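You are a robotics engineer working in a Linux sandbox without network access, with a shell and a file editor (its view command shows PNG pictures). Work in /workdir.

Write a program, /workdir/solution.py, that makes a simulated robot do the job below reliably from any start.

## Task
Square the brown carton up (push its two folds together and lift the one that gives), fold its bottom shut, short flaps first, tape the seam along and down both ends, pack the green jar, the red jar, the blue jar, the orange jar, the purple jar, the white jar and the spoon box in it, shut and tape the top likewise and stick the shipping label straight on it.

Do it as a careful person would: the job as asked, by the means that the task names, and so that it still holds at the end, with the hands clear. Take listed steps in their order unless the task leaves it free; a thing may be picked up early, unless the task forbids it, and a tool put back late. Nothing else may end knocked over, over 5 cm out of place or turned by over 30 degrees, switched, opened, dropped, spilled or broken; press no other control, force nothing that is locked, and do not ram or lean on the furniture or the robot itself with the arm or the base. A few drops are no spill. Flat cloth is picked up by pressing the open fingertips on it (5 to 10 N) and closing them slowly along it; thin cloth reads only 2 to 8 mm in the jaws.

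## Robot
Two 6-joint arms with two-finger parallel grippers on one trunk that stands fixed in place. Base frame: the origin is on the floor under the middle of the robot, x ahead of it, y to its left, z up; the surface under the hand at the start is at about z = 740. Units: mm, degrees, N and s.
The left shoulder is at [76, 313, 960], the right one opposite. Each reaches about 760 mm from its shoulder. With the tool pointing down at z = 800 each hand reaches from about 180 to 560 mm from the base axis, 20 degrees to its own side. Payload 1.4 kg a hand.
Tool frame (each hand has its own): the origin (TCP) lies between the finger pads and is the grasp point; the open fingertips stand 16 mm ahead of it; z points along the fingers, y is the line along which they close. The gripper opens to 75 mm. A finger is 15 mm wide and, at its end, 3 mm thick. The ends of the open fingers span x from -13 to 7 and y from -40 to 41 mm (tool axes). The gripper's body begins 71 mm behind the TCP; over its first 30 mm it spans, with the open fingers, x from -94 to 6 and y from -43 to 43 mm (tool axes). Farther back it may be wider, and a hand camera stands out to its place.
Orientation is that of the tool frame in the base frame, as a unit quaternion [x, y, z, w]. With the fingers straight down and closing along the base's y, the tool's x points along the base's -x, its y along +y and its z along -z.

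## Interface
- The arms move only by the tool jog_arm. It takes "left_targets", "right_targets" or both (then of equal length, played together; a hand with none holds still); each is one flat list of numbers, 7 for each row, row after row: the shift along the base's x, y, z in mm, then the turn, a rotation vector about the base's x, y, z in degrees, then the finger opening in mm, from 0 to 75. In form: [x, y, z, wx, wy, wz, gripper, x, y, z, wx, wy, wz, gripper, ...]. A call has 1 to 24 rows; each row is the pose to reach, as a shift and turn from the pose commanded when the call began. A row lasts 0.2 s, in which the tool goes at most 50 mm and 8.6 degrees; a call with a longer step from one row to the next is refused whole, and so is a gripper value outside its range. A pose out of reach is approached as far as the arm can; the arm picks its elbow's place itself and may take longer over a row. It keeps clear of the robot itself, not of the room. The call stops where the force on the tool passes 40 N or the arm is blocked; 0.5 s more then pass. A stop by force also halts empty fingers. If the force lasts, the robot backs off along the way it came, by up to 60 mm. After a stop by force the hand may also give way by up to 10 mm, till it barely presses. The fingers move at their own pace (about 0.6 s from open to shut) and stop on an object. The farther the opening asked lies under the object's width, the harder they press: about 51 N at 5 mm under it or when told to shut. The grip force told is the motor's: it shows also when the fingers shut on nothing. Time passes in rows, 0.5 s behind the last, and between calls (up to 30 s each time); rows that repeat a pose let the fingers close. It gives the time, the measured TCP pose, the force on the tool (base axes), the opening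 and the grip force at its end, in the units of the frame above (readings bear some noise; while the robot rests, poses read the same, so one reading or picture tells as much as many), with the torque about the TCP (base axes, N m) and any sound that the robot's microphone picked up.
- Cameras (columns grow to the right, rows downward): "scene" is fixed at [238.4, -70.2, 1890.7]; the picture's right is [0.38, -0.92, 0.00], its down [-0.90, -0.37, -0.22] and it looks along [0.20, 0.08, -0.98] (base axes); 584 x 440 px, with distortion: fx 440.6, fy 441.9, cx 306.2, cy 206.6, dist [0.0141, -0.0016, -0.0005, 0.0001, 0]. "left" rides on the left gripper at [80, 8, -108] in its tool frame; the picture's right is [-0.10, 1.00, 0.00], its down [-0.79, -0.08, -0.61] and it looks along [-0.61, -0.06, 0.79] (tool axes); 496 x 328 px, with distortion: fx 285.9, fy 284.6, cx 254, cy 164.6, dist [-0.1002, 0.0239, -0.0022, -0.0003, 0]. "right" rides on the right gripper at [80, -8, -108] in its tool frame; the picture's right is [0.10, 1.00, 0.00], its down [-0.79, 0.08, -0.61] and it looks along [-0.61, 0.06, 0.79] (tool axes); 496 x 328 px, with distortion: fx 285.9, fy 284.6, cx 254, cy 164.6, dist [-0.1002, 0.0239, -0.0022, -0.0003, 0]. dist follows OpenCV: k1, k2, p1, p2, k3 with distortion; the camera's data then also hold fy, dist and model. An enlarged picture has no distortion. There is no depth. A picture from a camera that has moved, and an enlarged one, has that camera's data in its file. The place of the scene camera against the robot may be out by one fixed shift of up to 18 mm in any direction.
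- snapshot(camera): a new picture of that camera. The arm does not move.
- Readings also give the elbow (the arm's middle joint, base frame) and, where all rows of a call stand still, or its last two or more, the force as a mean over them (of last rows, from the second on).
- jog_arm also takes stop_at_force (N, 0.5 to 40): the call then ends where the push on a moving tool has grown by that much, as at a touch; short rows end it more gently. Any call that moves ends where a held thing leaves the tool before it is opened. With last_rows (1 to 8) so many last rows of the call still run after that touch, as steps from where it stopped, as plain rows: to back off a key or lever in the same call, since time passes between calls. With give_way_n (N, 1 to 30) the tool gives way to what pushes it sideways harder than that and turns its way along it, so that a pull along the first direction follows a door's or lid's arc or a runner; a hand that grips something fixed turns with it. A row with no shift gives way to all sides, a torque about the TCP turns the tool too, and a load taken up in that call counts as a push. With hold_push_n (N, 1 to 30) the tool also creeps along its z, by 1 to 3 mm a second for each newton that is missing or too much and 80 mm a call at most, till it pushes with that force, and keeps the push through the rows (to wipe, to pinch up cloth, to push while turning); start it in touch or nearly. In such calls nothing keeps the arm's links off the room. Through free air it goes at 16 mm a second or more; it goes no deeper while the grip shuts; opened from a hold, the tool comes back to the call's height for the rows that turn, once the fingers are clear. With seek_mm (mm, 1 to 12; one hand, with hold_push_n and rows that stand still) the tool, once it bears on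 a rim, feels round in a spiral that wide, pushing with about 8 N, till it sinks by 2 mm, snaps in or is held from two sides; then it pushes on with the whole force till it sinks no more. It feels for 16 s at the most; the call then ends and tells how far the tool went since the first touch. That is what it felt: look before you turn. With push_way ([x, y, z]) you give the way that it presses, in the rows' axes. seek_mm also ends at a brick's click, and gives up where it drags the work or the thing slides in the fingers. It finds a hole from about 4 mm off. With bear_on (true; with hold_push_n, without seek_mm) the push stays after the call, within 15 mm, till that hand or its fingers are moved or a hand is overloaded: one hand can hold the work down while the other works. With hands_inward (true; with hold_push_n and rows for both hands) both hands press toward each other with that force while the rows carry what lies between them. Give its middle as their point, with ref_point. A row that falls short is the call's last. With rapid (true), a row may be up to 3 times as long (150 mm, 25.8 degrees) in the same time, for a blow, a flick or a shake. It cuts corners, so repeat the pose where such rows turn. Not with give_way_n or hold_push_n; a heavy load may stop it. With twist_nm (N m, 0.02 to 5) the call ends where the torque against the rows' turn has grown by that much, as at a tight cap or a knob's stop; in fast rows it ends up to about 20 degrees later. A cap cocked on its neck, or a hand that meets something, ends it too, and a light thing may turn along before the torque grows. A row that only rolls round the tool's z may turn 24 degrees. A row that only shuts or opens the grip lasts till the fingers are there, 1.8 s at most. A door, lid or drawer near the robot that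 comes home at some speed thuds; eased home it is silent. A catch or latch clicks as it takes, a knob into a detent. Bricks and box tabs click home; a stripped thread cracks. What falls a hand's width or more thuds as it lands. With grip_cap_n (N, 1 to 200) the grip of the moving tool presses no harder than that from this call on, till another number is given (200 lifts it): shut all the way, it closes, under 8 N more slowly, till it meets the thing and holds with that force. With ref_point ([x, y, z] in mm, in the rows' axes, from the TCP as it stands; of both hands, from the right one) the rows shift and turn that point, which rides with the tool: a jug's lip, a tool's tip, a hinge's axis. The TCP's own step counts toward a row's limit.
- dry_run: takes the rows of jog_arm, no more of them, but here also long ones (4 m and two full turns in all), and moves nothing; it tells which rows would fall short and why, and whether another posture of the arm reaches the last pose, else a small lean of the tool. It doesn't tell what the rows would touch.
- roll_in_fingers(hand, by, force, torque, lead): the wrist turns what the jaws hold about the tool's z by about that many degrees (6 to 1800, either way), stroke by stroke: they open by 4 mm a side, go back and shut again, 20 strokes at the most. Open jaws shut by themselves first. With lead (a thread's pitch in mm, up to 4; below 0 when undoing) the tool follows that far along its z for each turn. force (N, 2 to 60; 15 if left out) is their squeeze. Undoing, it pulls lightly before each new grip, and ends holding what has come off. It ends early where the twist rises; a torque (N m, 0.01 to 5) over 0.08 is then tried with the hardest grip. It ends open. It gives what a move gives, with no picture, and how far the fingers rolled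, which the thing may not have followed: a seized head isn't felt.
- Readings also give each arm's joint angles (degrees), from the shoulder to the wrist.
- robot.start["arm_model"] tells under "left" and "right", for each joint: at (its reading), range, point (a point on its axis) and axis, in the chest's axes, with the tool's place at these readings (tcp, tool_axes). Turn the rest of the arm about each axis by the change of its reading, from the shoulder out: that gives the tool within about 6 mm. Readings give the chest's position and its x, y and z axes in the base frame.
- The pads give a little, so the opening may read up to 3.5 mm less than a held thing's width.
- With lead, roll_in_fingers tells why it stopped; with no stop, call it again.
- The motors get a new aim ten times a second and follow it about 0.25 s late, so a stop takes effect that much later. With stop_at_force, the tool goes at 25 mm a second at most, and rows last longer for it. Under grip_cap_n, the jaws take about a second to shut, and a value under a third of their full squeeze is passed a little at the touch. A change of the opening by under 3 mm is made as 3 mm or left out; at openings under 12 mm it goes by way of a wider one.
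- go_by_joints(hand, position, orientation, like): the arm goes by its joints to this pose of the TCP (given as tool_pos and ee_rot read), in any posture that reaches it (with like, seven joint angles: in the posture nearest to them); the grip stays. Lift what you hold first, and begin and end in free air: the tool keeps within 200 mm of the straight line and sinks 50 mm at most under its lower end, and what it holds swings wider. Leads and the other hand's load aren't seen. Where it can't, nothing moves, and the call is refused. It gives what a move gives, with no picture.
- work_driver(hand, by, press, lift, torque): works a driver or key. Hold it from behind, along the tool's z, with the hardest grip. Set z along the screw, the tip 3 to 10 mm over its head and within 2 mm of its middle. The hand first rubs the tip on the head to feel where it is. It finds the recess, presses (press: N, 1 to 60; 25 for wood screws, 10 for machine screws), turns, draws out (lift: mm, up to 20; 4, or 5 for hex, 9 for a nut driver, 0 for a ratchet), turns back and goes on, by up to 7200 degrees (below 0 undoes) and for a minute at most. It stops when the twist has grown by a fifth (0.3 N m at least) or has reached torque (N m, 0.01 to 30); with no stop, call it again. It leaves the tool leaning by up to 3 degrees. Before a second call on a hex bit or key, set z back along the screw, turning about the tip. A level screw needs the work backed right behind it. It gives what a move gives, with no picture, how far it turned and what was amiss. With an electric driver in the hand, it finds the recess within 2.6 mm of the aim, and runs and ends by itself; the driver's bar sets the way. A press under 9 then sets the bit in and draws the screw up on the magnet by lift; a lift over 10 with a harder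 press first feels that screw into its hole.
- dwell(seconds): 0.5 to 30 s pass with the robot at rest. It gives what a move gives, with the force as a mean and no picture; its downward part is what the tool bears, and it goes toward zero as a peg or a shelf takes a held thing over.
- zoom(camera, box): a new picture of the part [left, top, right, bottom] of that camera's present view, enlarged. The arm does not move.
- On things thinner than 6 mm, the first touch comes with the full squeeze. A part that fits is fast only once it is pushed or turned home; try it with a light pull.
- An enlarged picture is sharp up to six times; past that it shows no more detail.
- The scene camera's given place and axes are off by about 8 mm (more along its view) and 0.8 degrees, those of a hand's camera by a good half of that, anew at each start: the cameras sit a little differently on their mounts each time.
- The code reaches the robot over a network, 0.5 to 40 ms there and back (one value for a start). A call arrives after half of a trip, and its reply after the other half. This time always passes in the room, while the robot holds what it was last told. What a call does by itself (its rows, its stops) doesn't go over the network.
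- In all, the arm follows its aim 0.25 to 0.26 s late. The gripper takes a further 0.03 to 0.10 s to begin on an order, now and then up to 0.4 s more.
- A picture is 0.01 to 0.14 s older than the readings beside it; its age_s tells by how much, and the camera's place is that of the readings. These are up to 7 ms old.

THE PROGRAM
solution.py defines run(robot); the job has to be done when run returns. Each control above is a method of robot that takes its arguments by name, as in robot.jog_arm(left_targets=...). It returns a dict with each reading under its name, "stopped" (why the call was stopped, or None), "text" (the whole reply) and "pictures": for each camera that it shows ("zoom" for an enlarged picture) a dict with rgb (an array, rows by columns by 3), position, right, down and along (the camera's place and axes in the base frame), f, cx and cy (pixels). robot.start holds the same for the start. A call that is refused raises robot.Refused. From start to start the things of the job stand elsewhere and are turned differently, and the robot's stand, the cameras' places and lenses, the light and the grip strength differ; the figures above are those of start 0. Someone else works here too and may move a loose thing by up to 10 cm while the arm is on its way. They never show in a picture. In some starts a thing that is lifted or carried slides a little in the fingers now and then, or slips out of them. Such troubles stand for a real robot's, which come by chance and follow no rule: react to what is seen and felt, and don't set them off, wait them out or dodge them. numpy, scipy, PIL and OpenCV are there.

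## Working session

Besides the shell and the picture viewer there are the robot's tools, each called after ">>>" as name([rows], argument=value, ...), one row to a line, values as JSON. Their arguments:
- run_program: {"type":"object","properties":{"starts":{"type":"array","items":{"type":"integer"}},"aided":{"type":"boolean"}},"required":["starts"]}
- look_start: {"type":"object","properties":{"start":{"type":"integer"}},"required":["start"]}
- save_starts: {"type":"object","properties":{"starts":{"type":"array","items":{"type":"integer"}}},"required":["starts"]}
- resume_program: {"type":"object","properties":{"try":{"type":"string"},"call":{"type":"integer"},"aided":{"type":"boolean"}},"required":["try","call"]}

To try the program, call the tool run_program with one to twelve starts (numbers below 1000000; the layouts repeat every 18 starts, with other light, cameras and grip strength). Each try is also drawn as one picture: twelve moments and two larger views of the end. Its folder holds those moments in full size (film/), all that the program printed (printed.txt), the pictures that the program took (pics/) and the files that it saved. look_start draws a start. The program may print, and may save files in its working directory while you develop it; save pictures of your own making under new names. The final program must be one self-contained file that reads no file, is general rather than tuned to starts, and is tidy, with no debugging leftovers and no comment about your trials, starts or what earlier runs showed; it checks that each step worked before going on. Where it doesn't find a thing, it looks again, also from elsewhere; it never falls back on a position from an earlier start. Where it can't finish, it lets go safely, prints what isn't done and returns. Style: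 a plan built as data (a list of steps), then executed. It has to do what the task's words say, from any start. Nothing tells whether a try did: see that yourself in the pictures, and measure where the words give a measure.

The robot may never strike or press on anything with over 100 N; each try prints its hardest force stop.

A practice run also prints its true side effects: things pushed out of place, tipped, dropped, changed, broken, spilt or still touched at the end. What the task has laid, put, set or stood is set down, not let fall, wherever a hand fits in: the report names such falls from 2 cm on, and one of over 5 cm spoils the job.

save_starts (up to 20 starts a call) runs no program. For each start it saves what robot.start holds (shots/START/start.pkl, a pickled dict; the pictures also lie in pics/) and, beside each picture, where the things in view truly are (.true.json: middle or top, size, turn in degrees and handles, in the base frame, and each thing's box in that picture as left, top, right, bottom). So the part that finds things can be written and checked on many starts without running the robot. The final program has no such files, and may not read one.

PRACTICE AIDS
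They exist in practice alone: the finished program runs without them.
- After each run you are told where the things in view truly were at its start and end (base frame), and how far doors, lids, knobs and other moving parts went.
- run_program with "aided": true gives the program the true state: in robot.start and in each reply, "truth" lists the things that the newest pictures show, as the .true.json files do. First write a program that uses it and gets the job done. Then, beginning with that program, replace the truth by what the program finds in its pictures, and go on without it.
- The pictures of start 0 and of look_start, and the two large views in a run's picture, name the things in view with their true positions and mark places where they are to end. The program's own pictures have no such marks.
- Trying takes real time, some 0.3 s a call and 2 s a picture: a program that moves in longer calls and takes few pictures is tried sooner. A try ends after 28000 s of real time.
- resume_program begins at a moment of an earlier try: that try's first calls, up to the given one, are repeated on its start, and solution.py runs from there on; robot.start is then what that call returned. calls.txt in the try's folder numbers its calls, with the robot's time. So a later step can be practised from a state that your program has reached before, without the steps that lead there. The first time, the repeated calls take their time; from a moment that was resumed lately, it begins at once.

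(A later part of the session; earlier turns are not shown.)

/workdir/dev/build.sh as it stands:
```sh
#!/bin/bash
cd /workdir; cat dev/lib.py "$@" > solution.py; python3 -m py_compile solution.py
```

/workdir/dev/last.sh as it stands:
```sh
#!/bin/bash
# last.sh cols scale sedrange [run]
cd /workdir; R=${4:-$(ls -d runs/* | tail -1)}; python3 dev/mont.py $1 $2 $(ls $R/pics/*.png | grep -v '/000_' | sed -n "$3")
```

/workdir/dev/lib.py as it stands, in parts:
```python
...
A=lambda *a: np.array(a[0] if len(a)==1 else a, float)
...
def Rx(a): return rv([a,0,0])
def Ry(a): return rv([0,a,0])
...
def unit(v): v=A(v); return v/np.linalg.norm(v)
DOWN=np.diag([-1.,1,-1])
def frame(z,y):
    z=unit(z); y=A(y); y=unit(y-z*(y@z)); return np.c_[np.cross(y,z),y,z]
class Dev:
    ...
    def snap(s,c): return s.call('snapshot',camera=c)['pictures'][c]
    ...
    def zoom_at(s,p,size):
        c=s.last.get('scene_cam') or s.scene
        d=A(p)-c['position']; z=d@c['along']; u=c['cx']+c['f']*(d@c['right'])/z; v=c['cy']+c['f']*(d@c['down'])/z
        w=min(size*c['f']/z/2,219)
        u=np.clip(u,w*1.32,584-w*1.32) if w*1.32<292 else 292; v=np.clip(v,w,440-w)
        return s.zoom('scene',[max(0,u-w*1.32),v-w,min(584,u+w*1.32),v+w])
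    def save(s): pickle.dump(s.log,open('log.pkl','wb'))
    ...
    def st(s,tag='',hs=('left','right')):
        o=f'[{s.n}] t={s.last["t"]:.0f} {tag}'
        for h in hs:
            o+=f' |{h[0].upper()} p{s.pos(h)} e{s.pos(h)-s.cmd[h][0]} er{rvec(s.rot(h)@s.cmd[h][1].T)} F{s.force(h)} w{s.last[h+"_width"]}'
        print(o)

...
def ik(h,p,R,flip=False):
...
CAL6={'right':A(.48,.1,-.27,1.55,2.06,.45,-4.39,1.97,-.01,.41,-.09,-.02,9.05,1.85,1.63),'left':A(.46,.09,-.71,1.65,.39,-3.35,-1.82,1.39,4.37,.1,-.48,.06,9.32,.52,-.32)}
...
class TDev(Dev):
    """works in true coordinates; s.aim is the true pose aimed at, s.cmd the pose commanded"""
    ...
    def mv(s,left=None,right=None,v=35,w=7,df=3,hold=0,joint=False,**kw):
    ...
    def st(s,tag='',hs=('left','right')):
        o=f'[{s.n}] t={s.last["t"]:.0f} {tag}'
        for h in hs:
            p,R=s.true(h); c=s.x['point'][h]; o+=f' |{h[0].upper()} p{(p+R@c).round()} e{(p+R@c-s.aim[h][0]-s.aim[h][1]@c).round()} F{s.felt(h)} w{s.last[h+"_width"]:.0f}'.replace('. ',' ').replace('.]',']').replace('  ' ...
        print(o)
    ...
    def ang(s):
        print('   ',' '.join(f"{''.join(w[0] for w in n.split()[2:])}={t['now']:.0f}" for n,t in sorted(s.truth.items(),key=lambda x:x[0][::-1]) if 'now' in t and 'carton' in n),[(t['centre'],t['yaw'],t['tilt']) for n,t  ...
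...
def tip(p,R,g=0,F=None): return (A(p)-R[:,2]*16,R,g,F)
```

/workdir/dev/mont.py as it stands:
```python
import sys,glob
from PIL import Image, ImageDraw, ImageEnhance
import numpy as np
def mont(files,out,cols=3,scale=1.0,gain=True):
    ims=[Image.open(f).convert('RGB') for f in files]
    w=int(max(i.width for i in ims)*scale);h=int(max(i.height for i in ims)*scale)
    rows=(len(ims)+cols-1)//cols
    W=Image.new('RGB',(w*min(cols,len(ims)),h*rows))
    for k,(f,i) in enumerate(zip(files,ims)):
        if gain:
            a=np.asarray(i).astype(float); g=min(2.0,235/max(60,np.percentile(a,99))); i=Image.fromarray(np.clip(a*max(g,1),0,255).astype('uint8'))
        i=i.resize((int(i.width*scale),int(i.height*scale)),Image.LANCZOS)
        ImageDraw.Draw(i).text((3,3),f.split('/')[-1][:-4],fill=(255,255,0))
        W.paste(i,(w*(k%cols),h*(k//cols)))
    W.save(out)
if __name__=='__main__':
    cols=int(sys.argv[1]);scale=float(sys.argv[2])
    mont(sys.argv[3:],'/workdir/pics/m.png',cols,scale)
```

>>> run_program(starts=[6], aided=true)

```text
start 6: the program ran to its end; ended at 13 s after 9 calls; force stops 0; side effects: carton right is still touched; picture: runs/008_start6/film.png
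truly, at the start (base frame, mm): brown carton middle [373.0, 5.0, 742.0], turned -90.0 degrees; green jar middle [244.0, 161.0, 768.0], turned 162.0 degrees; brown carton inside top [333.0, 5.0, 818.0], turned -90.0 degrees; red jar middle [242.0, 236.0, 768.0], turned 97.0 degrees; blue jar middle [449.0, 180.0, 768.0], turned 134.0 degrees; orange jar middle [317.0, 239.0, 768.0], turned -89.0 degrees; purple jar middle [575.0, 93.0, 768.0], turned -171.0 degrees; white jar middle [446.0, 279.0, 768.0], turned -28.0 degrees; spoon box middle [600.0, 204.0, 756.0], turned 100.0 degrees; shipping label middle [483.0, -465.0, 815.0], turned -90.0 degrees; brown carton front bottom flap middle [289.0, 5.0, 742.0], turned to 0.0 degrees (shut 90.0, open 0.0); brown carton left bottom flap middle [293.0, 40.0, 748.0], turned to 0.0 degrees (shut 90.0, open 0.0); brown carton back bottom flap middle [289.0, -145.0, 751.0], turned to 0.0 degrees (shut 90.0, open 0.0); brown carton left wall middle [373.0, 40.0, 748.0], turned to 2.0 degrees (shut 90.0, open 0.0); brown carton back wall middle [373.0, -145.0, 751.0], turned to 178.0 degrees (shut 90.0, open 0.0); brown carton right bottom flap middle [293.0, -180.0, 744.0], turned to -0.0 degrees (shut 90.0, open 0.0)
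truly, at the end (base frame, mm): brown carton middle [386.0, 1.0, 742.0], turned -97.0 degrees; green jar middle [244.0, 161.0, 768.0], turned 162.0 degrees; brown carton inside top [347.0, 6.0, 818.0], turned -97.0 degrees; blue jar middle [449.0, 180.0, 768.0], turned 134.0 degrees; orange jar middle [317.0, 239.0, 768.0], turned -89.0 degrees; purple jar middle [575.0, 93.0, 768.0], turned -171.0 degrees; white jar middle [446.0, 279.0, 768.0], turned -28.0 degrees; spoon box middle [600.0, 204.0, 756.0], turned 100.0 degrees; shipping label middle [483.0, -465.0, 815.0], turned -90.0 degrees; brown carton left wall middle [390.0, 36.0, 748.0], turned to 2.0 degrees (shut 90.0, open 0.0); brown carton right wall middle [364.0, -183.0, 744.0], turned to 2.0 degrees (shut 90.0, open 0.0); brown carton right bottom flap middle [285.0, -173.0, 744.0], turned to -0.0 degrees (shut 90.0, open 0.0); brown carton left bottom flap middle [311.0, 46.0, 748.0], turned to 0.0 degrees (shut 90.0, open 0.0); brown carton back wall middle [368.0, -148.0, 751.0], turned to 178.0 degrees (shut 90.0, open 0.0); red tape gun middle [406.0, -331.0, 769.0], turned 2.0 degrees; brown carton left top flap middle [470.0, 26.0, 748.0], turned to 0.0 degrees (shut 90.0, open 0.0)
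truly, parts that move: brown carton front bottom flap turns from 90 (shut) to 0 (open) degrees: 0 at the start, 0 to 0 on the way, 0 at the end; brown carton left bottom flap turns from 90 (shut) to 0 (open) degrees: 0 at the start, 0 to 0 on the way, 0 at the end; brown carton back bottom flap turns from 90 (shut) to 0 (open) degrees: 0 at the start, 0 to 0 on the way, 0 at the end; brown carton left wall turns from 90 (shut) to 0 (open) degrees: 2 at the start, 2 to 2 on the way, 2 at the end; brown carton back wall turns from 90 (shut) to 0 (open) degrees: 178 at the start, 178 to 178 on the way, 178 at the end; brown carton right bottom flap turns from 90 (shut) to 0 (open) degrees: -0 at the start, -0 to -0 on the way, -0 at the end; brown carton right wall turns from 90 (shut) to 0 (open) degrees: 2 at the start, 2 to 2 on the way, 2 at the end; brown carton left top flap turns from 90 (shut) to 0 (open) degrees: 0 at the start, 0 to 0 on the way, 0 at the end
[2] t=4 down |L p[374 126 746] e[1 0 1] F[-0.1 -0.2 -0.5] w0 |R p[ 356 -264 747] e[-1 -0 -0] F[ 1.2 1.2 -4.3] w0
[3] t=6 f5 |L p[375 115 748] e[ 3 -4 2] F[ 0.2 -4.7 -2.5] w0 |R p[ 355 -256 747] e[-2 3 0] F[ 0.7 4.7 -1.7] w0
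    bw=178 lw=2 rw=2 bbf=0 lbf=0 rbf=-0 fbf=0 ltf=0 [([374.0, 6.0, 742.0], -90.0, 0)]
[4] t=7 f10 |L p[377 114 748] e[ 4 -6 3] F[-0.4 -8.6 -0.1] w0 |R p[ 353 -255 750] e[-4 5 -0] F[-0.3 8.1 2.6] w0
    bw=178 lw=2 rw=2 bbf=0 lbf=0 rbf=-0 fbf=0 ltf=0 [([375.0, 5.0, 742.0], -91.0, 0)]
[5] t=8 f15 |L p[378 111 749] e[ 5 -8 3] F[ -0.2 -14.2 -2.2] w0 |R p[ 351 -253 749] e[-6 6 -1] F[-0.2 12.6 3.8] w0
    bw=178 lw=2 rw=2 bbf=0 lbf=0 rbf=-0 fbf=0 ltf=0 [([375.0, 5.0, 742.0], -91.0, 0)]
[6] t=10 f20 |L p[383 109 751] e[ 10 -10  5] F[ -0.6 -18.7 -1.8] w0 |R p[ 348 -252 749] e[-9 7 -1] F[ 1.1 18.3 0.8] w0
    bw=178 lw=2 rw=2 bbf=0 lbf=0 rbf=-0 fbf=0 ltf=0 [([378.0, 4.0, 743.0], -92.0, 0)]
[7] t=11 f25 |L p[390 106 753] e[ 17 -13  8] F[ -1.4 -23.8 -3.1] w0 |R p[ 343 -251 748] e[-14  8 -2] F[ 2.1 23.1 1.4] w0
    bw=178 lw=2 rw=2 bbf=0 lbf=0 rbf=-0 fbf=0 ltf=0 [([382.0, 3.0, 744.0], -95.0, 1)]
[8] stopped in row 4 (right hand): the arm was blocked (hand on something outside); the commanded pose is now the measured one | ['stops so far: 1', 'stopped in row 4 (right hand): the arm was blocked (hand on something outside); the commanded pose is now the measured one']
[8] t=13 f30 |L p[396 112 752] e[0 0 0] F[-0.1 0  0.3] w0 |R p[ 338 -258 745] e[-0 0 0] F[-0.2 -0.2 1 ] w0
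    bw=178 lw=2 rw=2 bbf=0 lbf=0 rbf=-0 fbf=0 ltf=0 [([386.0, 1.0, 742.0], -97.0, 0)]
```

```bash
cd /workdir
cat > dev/e5.py <<'EOF'
def run(robot):
    d=TDev(robot,CAL6)
    try:
        C=A(373,-70,0); RL=Rx(-40)@Ry(-10)@DOWN; RR=Rx(35)@Ry(-25)@DOWN
        L=C+[-25,188,742]; R0=C+[-25,-188,748]
        # profile pictures
        P=A(380,-230,930); v=unit(d.scene['position']-P)
        for nm,R,g in[('side',frame([.45,-.5,-.7],-v),0),('front',None,0),('front',None,75)]:
            if R is None:
                z=unit(A(.55,-.45,-.7)); z=unit(z-v*(z@v)); R=np.c_[v,np.cross(z,v),z]
            else:
                z=unit(A(.55,-.45,-.7)); z=unit(z-v*(z@v)); R=frame(z,-v)
            print(ik('right',P,R))
            d.mv(right=(P,R,g),joint=True,hold=4); d.zoom_at(P+R@A(-20*(nm=='side'),0,-110),330); d.zoom_at(P+R@A(0,0,-30),130)
        d.mv(left=tip(L+[0,6,130],RL),right=tip(R0+[0,-4,130],RR),joint=True)
        d.mv(left=tip(L+[0,6,0],RL),right=tip(R0+[0,-4,0],RR),v=15,hold=2); d.st('down')
        for f in(3,6,9,12,16,20):
            d.mv(left=tip(L,RL,0,[0,-f,-1]),right=tip(R0+[0,0,2*(f>5)],RR,0,[0,f,0.4*(f>5)]),v=5,hold=2); d.st(f'f{f}'); d.ang()
            if d.truth['brown carton left wall']['now']>4: break
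        d.zoom_at(C+[0,0,800],420); d.snap('left'); d.snap('right')
    finally: d.save()
EOF
dev/build.sh dev/e5.py
```

```text
(no output)
```

>>> run_program(starts=[6], aided=true)

```text
start 6: the program ran to its end; ended at 24 s after 20 calls; force stops 0; side effects: carton is still touched; carton right is still touched; carton back is still touched; picture: runs/009_start6/film.png
truly, at the start (base frame, mm): brown carton middle [373.0, 5.0, 742.0], turned -90.0 degrees; green jar middle [244.0, 161.0, 768.0], turned 162.0 degrees; brown carton inside top [333.0, 5.0, 818.0], turned -90.0 degrees; red jar middle [242.0, 236.0, 768.0], turned 97.0 degrees; blue jar middle [449.0, 180.0, 768.0], turned 134.0 degrees; orange jar middle [317.0, 239.0, 768.0], turned -89.0 degrees; purple jar middle [575.0, 93.0, 768.0], turned -171.0 degrees; white jar middle [446.0, 279.0, 768.0], turned -28.0 degrees; spoon box middle [600.0, 204.0, 756.0], turned 100.0 degrees; shipping label middle [483.0, -465.0, 815.0], turned -90.0 degrees; brown carton front bottom flap middle [289.0, 5.0, 742.0], turned to 0.0 degrees (shut 90.0, open 0.0); brown carton left bottom flap middle [293.0, 40.0, 748.0], turned to 0.0 degrees (shut 90.0, open 0.0); brown carton back bottom flap middle [289.0, -145.0, 751.0], turned to 0.0 degrees (shut 90.0, open 0.0); brown carton left wall middle [373.0, 40.0, 748.0], turned to 2.0 degrees (shut 90.0, open 0.0); brown carton back wall middle [373.0, -145.0, 751.0], turned to 178.0 degrees (shut 90.0, open 0.0); brown carton right bottom flap middle [293.0, -180.0, 744.0], turned to -0.0 degrees (shut 90.0, open 0.0)
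truly, at the end (base frame, mm): brown carton middle [374.0, 7.0, 742.0], turned -91.0 degrees; green jar middle [244.0, 161.0, 768.0], turned 162.0 degrees; brown carton inside top [334.0, 8.0, 819.0], turned -91.0 degrees; blue jar middle [449.0, 180.0, 768.0], turned 134.0 degrees; orange jar middle [317.0, 239.0, 768.0], turned -89.0 degrees; purple jar middle [575.0, 93.0, 768.0], turned -171.0 degrees; spoon box middle [600.0, 204.0, 756.0], turned 100.0 degrees; shipping label middle [483.0, -465.0, 815.0], turned -90.0 degrees; brown carton left wall middle [374.0, 42.0, 749.0], turned to 2.8 degrees (shut 90.0, open 0.0); brown carton right wall middle [372.0, -178.0, 745.0], turned to 2.8 degrees (shut 90.0, open 0.0); brown carton left bottom flap middle [294.0, 43.0, 749.0], turned to 0.0 degrees (shut 90.0, open 0.0); brown carton right bottom flap middle [292.0, -177.0, 745.0], turned to -0.0 degrees (shut 90.0, open 0.0); red tape gun middle [406.0, -331.0, 769.0], turned 2.0 degrees; brown carton back wall middle [372.0, -143.0, 753.0], turned to 177.2 degrees (shut 90.0, open 0.0); brown carton back bottom flap middle [289.0, -142.0, 753.0], turned to 0.0 degrees (shut 90.0, open 0.0); brown carton front bottom flap middle [290.0, 8.0, 742.0], turned to 0.0 degrees (shut 90.0, open 0.0)
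truly, parts that move: brown carton front bottom flap turns from 90 (shut) to 0 (open) degrees: 0 at the start, 0 to 0 on the way, 0 at the end; brown carton left bottom flap turns from 90 (shut) to 0 (open) degrees: 0 at the start, 0 to 0 on the way, 0 at the end; brown carton back bottom flap turns from 90 (shut) to 0 (open) degrees: 0 at the start, 0 to 0 on the way, 0 at the end; brown carton left wall turns from 90 (shut) to 0 (open) degrees: 2 at the start, 2 to 2.8 on the way, 2.8 at the end; brown carton back wall turns from 90 (shut) to 0 (open) degrees: 178 at the start, 177.2 to 178 on the way, 177.2 at the end; brown carton right bottom flap turns from 90 (shut) to 0 (open) degrees: -0 at the start, -0 to -0 on the way, -0 at the end; brown carton right wall turns from 90 (shut) to 0 (open) degrees: 2 at the start, 2 to 2.8 on the way, 2.8 at the end; brown carton back top flap turns from 90 (shut) to 0 (open) degrees: 0 at the start, 0 to 0 on the way, 0 at the end
[ 35.1  21.7 103.8  60.9 149.7  48.5]
[ 40.4  29.1 106.8  59.1 148.7 -31.4]
[ 40.4  29.1 106.8  59.1 148.7 -31.4]
[11] t=16 down |L p[347 126 743] e[-1 0 -1] F[ 0.2 -1.1 -1.3] w0 |R p[ 346 -264 750] e[-1 -1 0] F[ 1.3 2.4 -2.8] w0
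[12] t=18 f3 |L p[346 119 744] e[-2 -0 0] F[-0 -2.2 -0.6] w0 |R p[ 345 -257 750] e[-2 2 0] F[-0.5 1.9 1.1] w0
    bw=178 lw=2 rw=2 bbf=0 lbf=0 rbf=-0 fbf=0 btf=0 [([374.0, 7.0, 742.0], -90.0, 0)]
[13] t=19 f6 |L p[346 118 744] e[-1 -1 0] F[ 0.1 -5.3 -0.6] w0 |R p[ 345 -256 753] e[-2 3 1] F[ 0.9 6.7 -1.3] w0
    bw=178 lw=2 rw=2 bbf=0 lbf=0 rbf=-0 fbf=0 btf=0 [([374.0, 7.0, 742.0], -90.0, 0)]
[14] t=20 f9 |L p[346 118 744] e[-1 -1 1] F[ 0.1 -7.5 0.1] w0 |R p[ 344 -255 753] e[-3 4 2] F[0.2 7.8 1 ] w0
    bw=178 lw=2 rw=2 bbf=0 lbf=0 rbf=-0 fbf=0 btf=0 [([373.0, 7.0, 742.0], -90.0, 0)]
[15] t=21 f12 |L p[347 117 745] e[-1 -2 1] F[ -0 -10.4  0.2] w0 |R p[ 343 -255 753] e[-4 4 1] F[ 1.3 12.2 -1.3] w0
    bw=178 lw=2 rw=2 bbf=0 lbf=0 rbf=-0 fbf=0 btf=0 [([373.0, 6.0, 742.0], -90.0, 0)]
[16] t=22 f16 |L p[347 117 745] e[-0 -3 2] F[ -0.1 -15.2 -0.6] w0 |R p[ 342 -254 754] e[-5 5 2] F[ 2.2 17 -2.3] w0
    bw=177 lw=3 rw=3 bbf=0 lbf=0 rbf=-0 fbf=0 btf=0 [([373.0, 7.0, 742.0], -90.0, 0)]
[17] t=24 f20 |L p[348 117 746] e[ 0 -3 2] F[ 0.1 -20.1 -1.6] w0 |R p[ 341 -252 754] e[-6 7 2] F[ 0.7 18.6 0.5] w0
    bw=177 lw=3 rw=3 bbf=0 lbf=0 rbf=-0 fbf=0 btf=0 [([374.0, 7.0, 742.0], -91.0, 0)]
```

```bash
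cd /workdir; dev/last.sh 3 0.9 '1,9p'
```

```text
(no output)
```

View /workdir/pics/m.png

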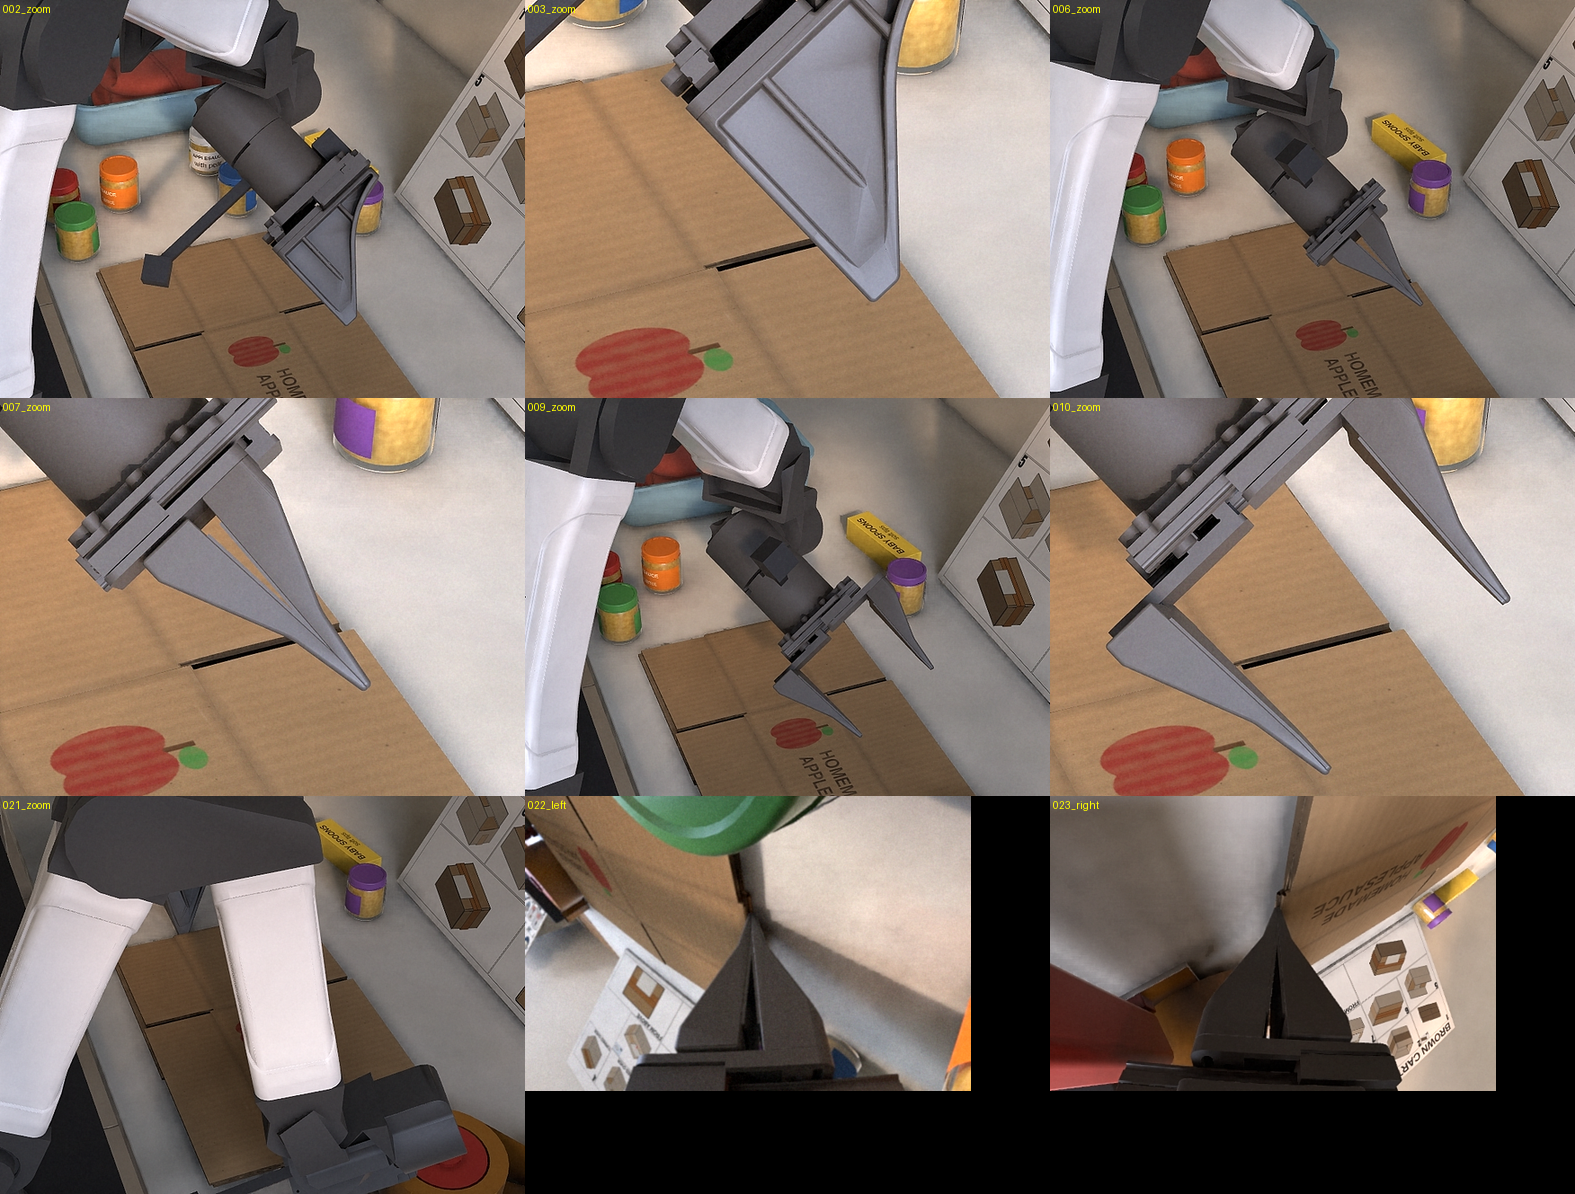

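```bash
cd /workdir; ls; ls dev runs; wc -l dev/*.py
```

```text
__pycache__
dev
pics
runs
shots
solution.py
start0
dev:
ba.py
ba2.py
build.sh
cal.py
e1.py
e2.py
e3.py
e4.py
e5.py
fit1.py
fit2.py
last.sh
lib.py
mont.py
t1.py
t2.py
t3.py
t4.py
t5.py
vis.py

runs:
002_start4
003_start4
004_start4
005_start5
005_start6
006_start6
007_start6
008_start6
009_start6
   51 dev/ba.py
   29 dev/ba2.py
   54 dev/cal.py
   13 dev/e1.py
   20 dev/e2.py
   16 dev/e3.py
   12 dev/e4.py
   21 dev/e5.py
   47 dev/fit1.py
   34 dev/fit2.py
  192 dev/lib.py
   18 dev/mont.py
    7 dev/t1.py
    9 dev/t2.py
   16 dev/t3.py
    6 dev/t4.py
   13 dev/t5.py
   47 dev/vis.py
  605 total
```

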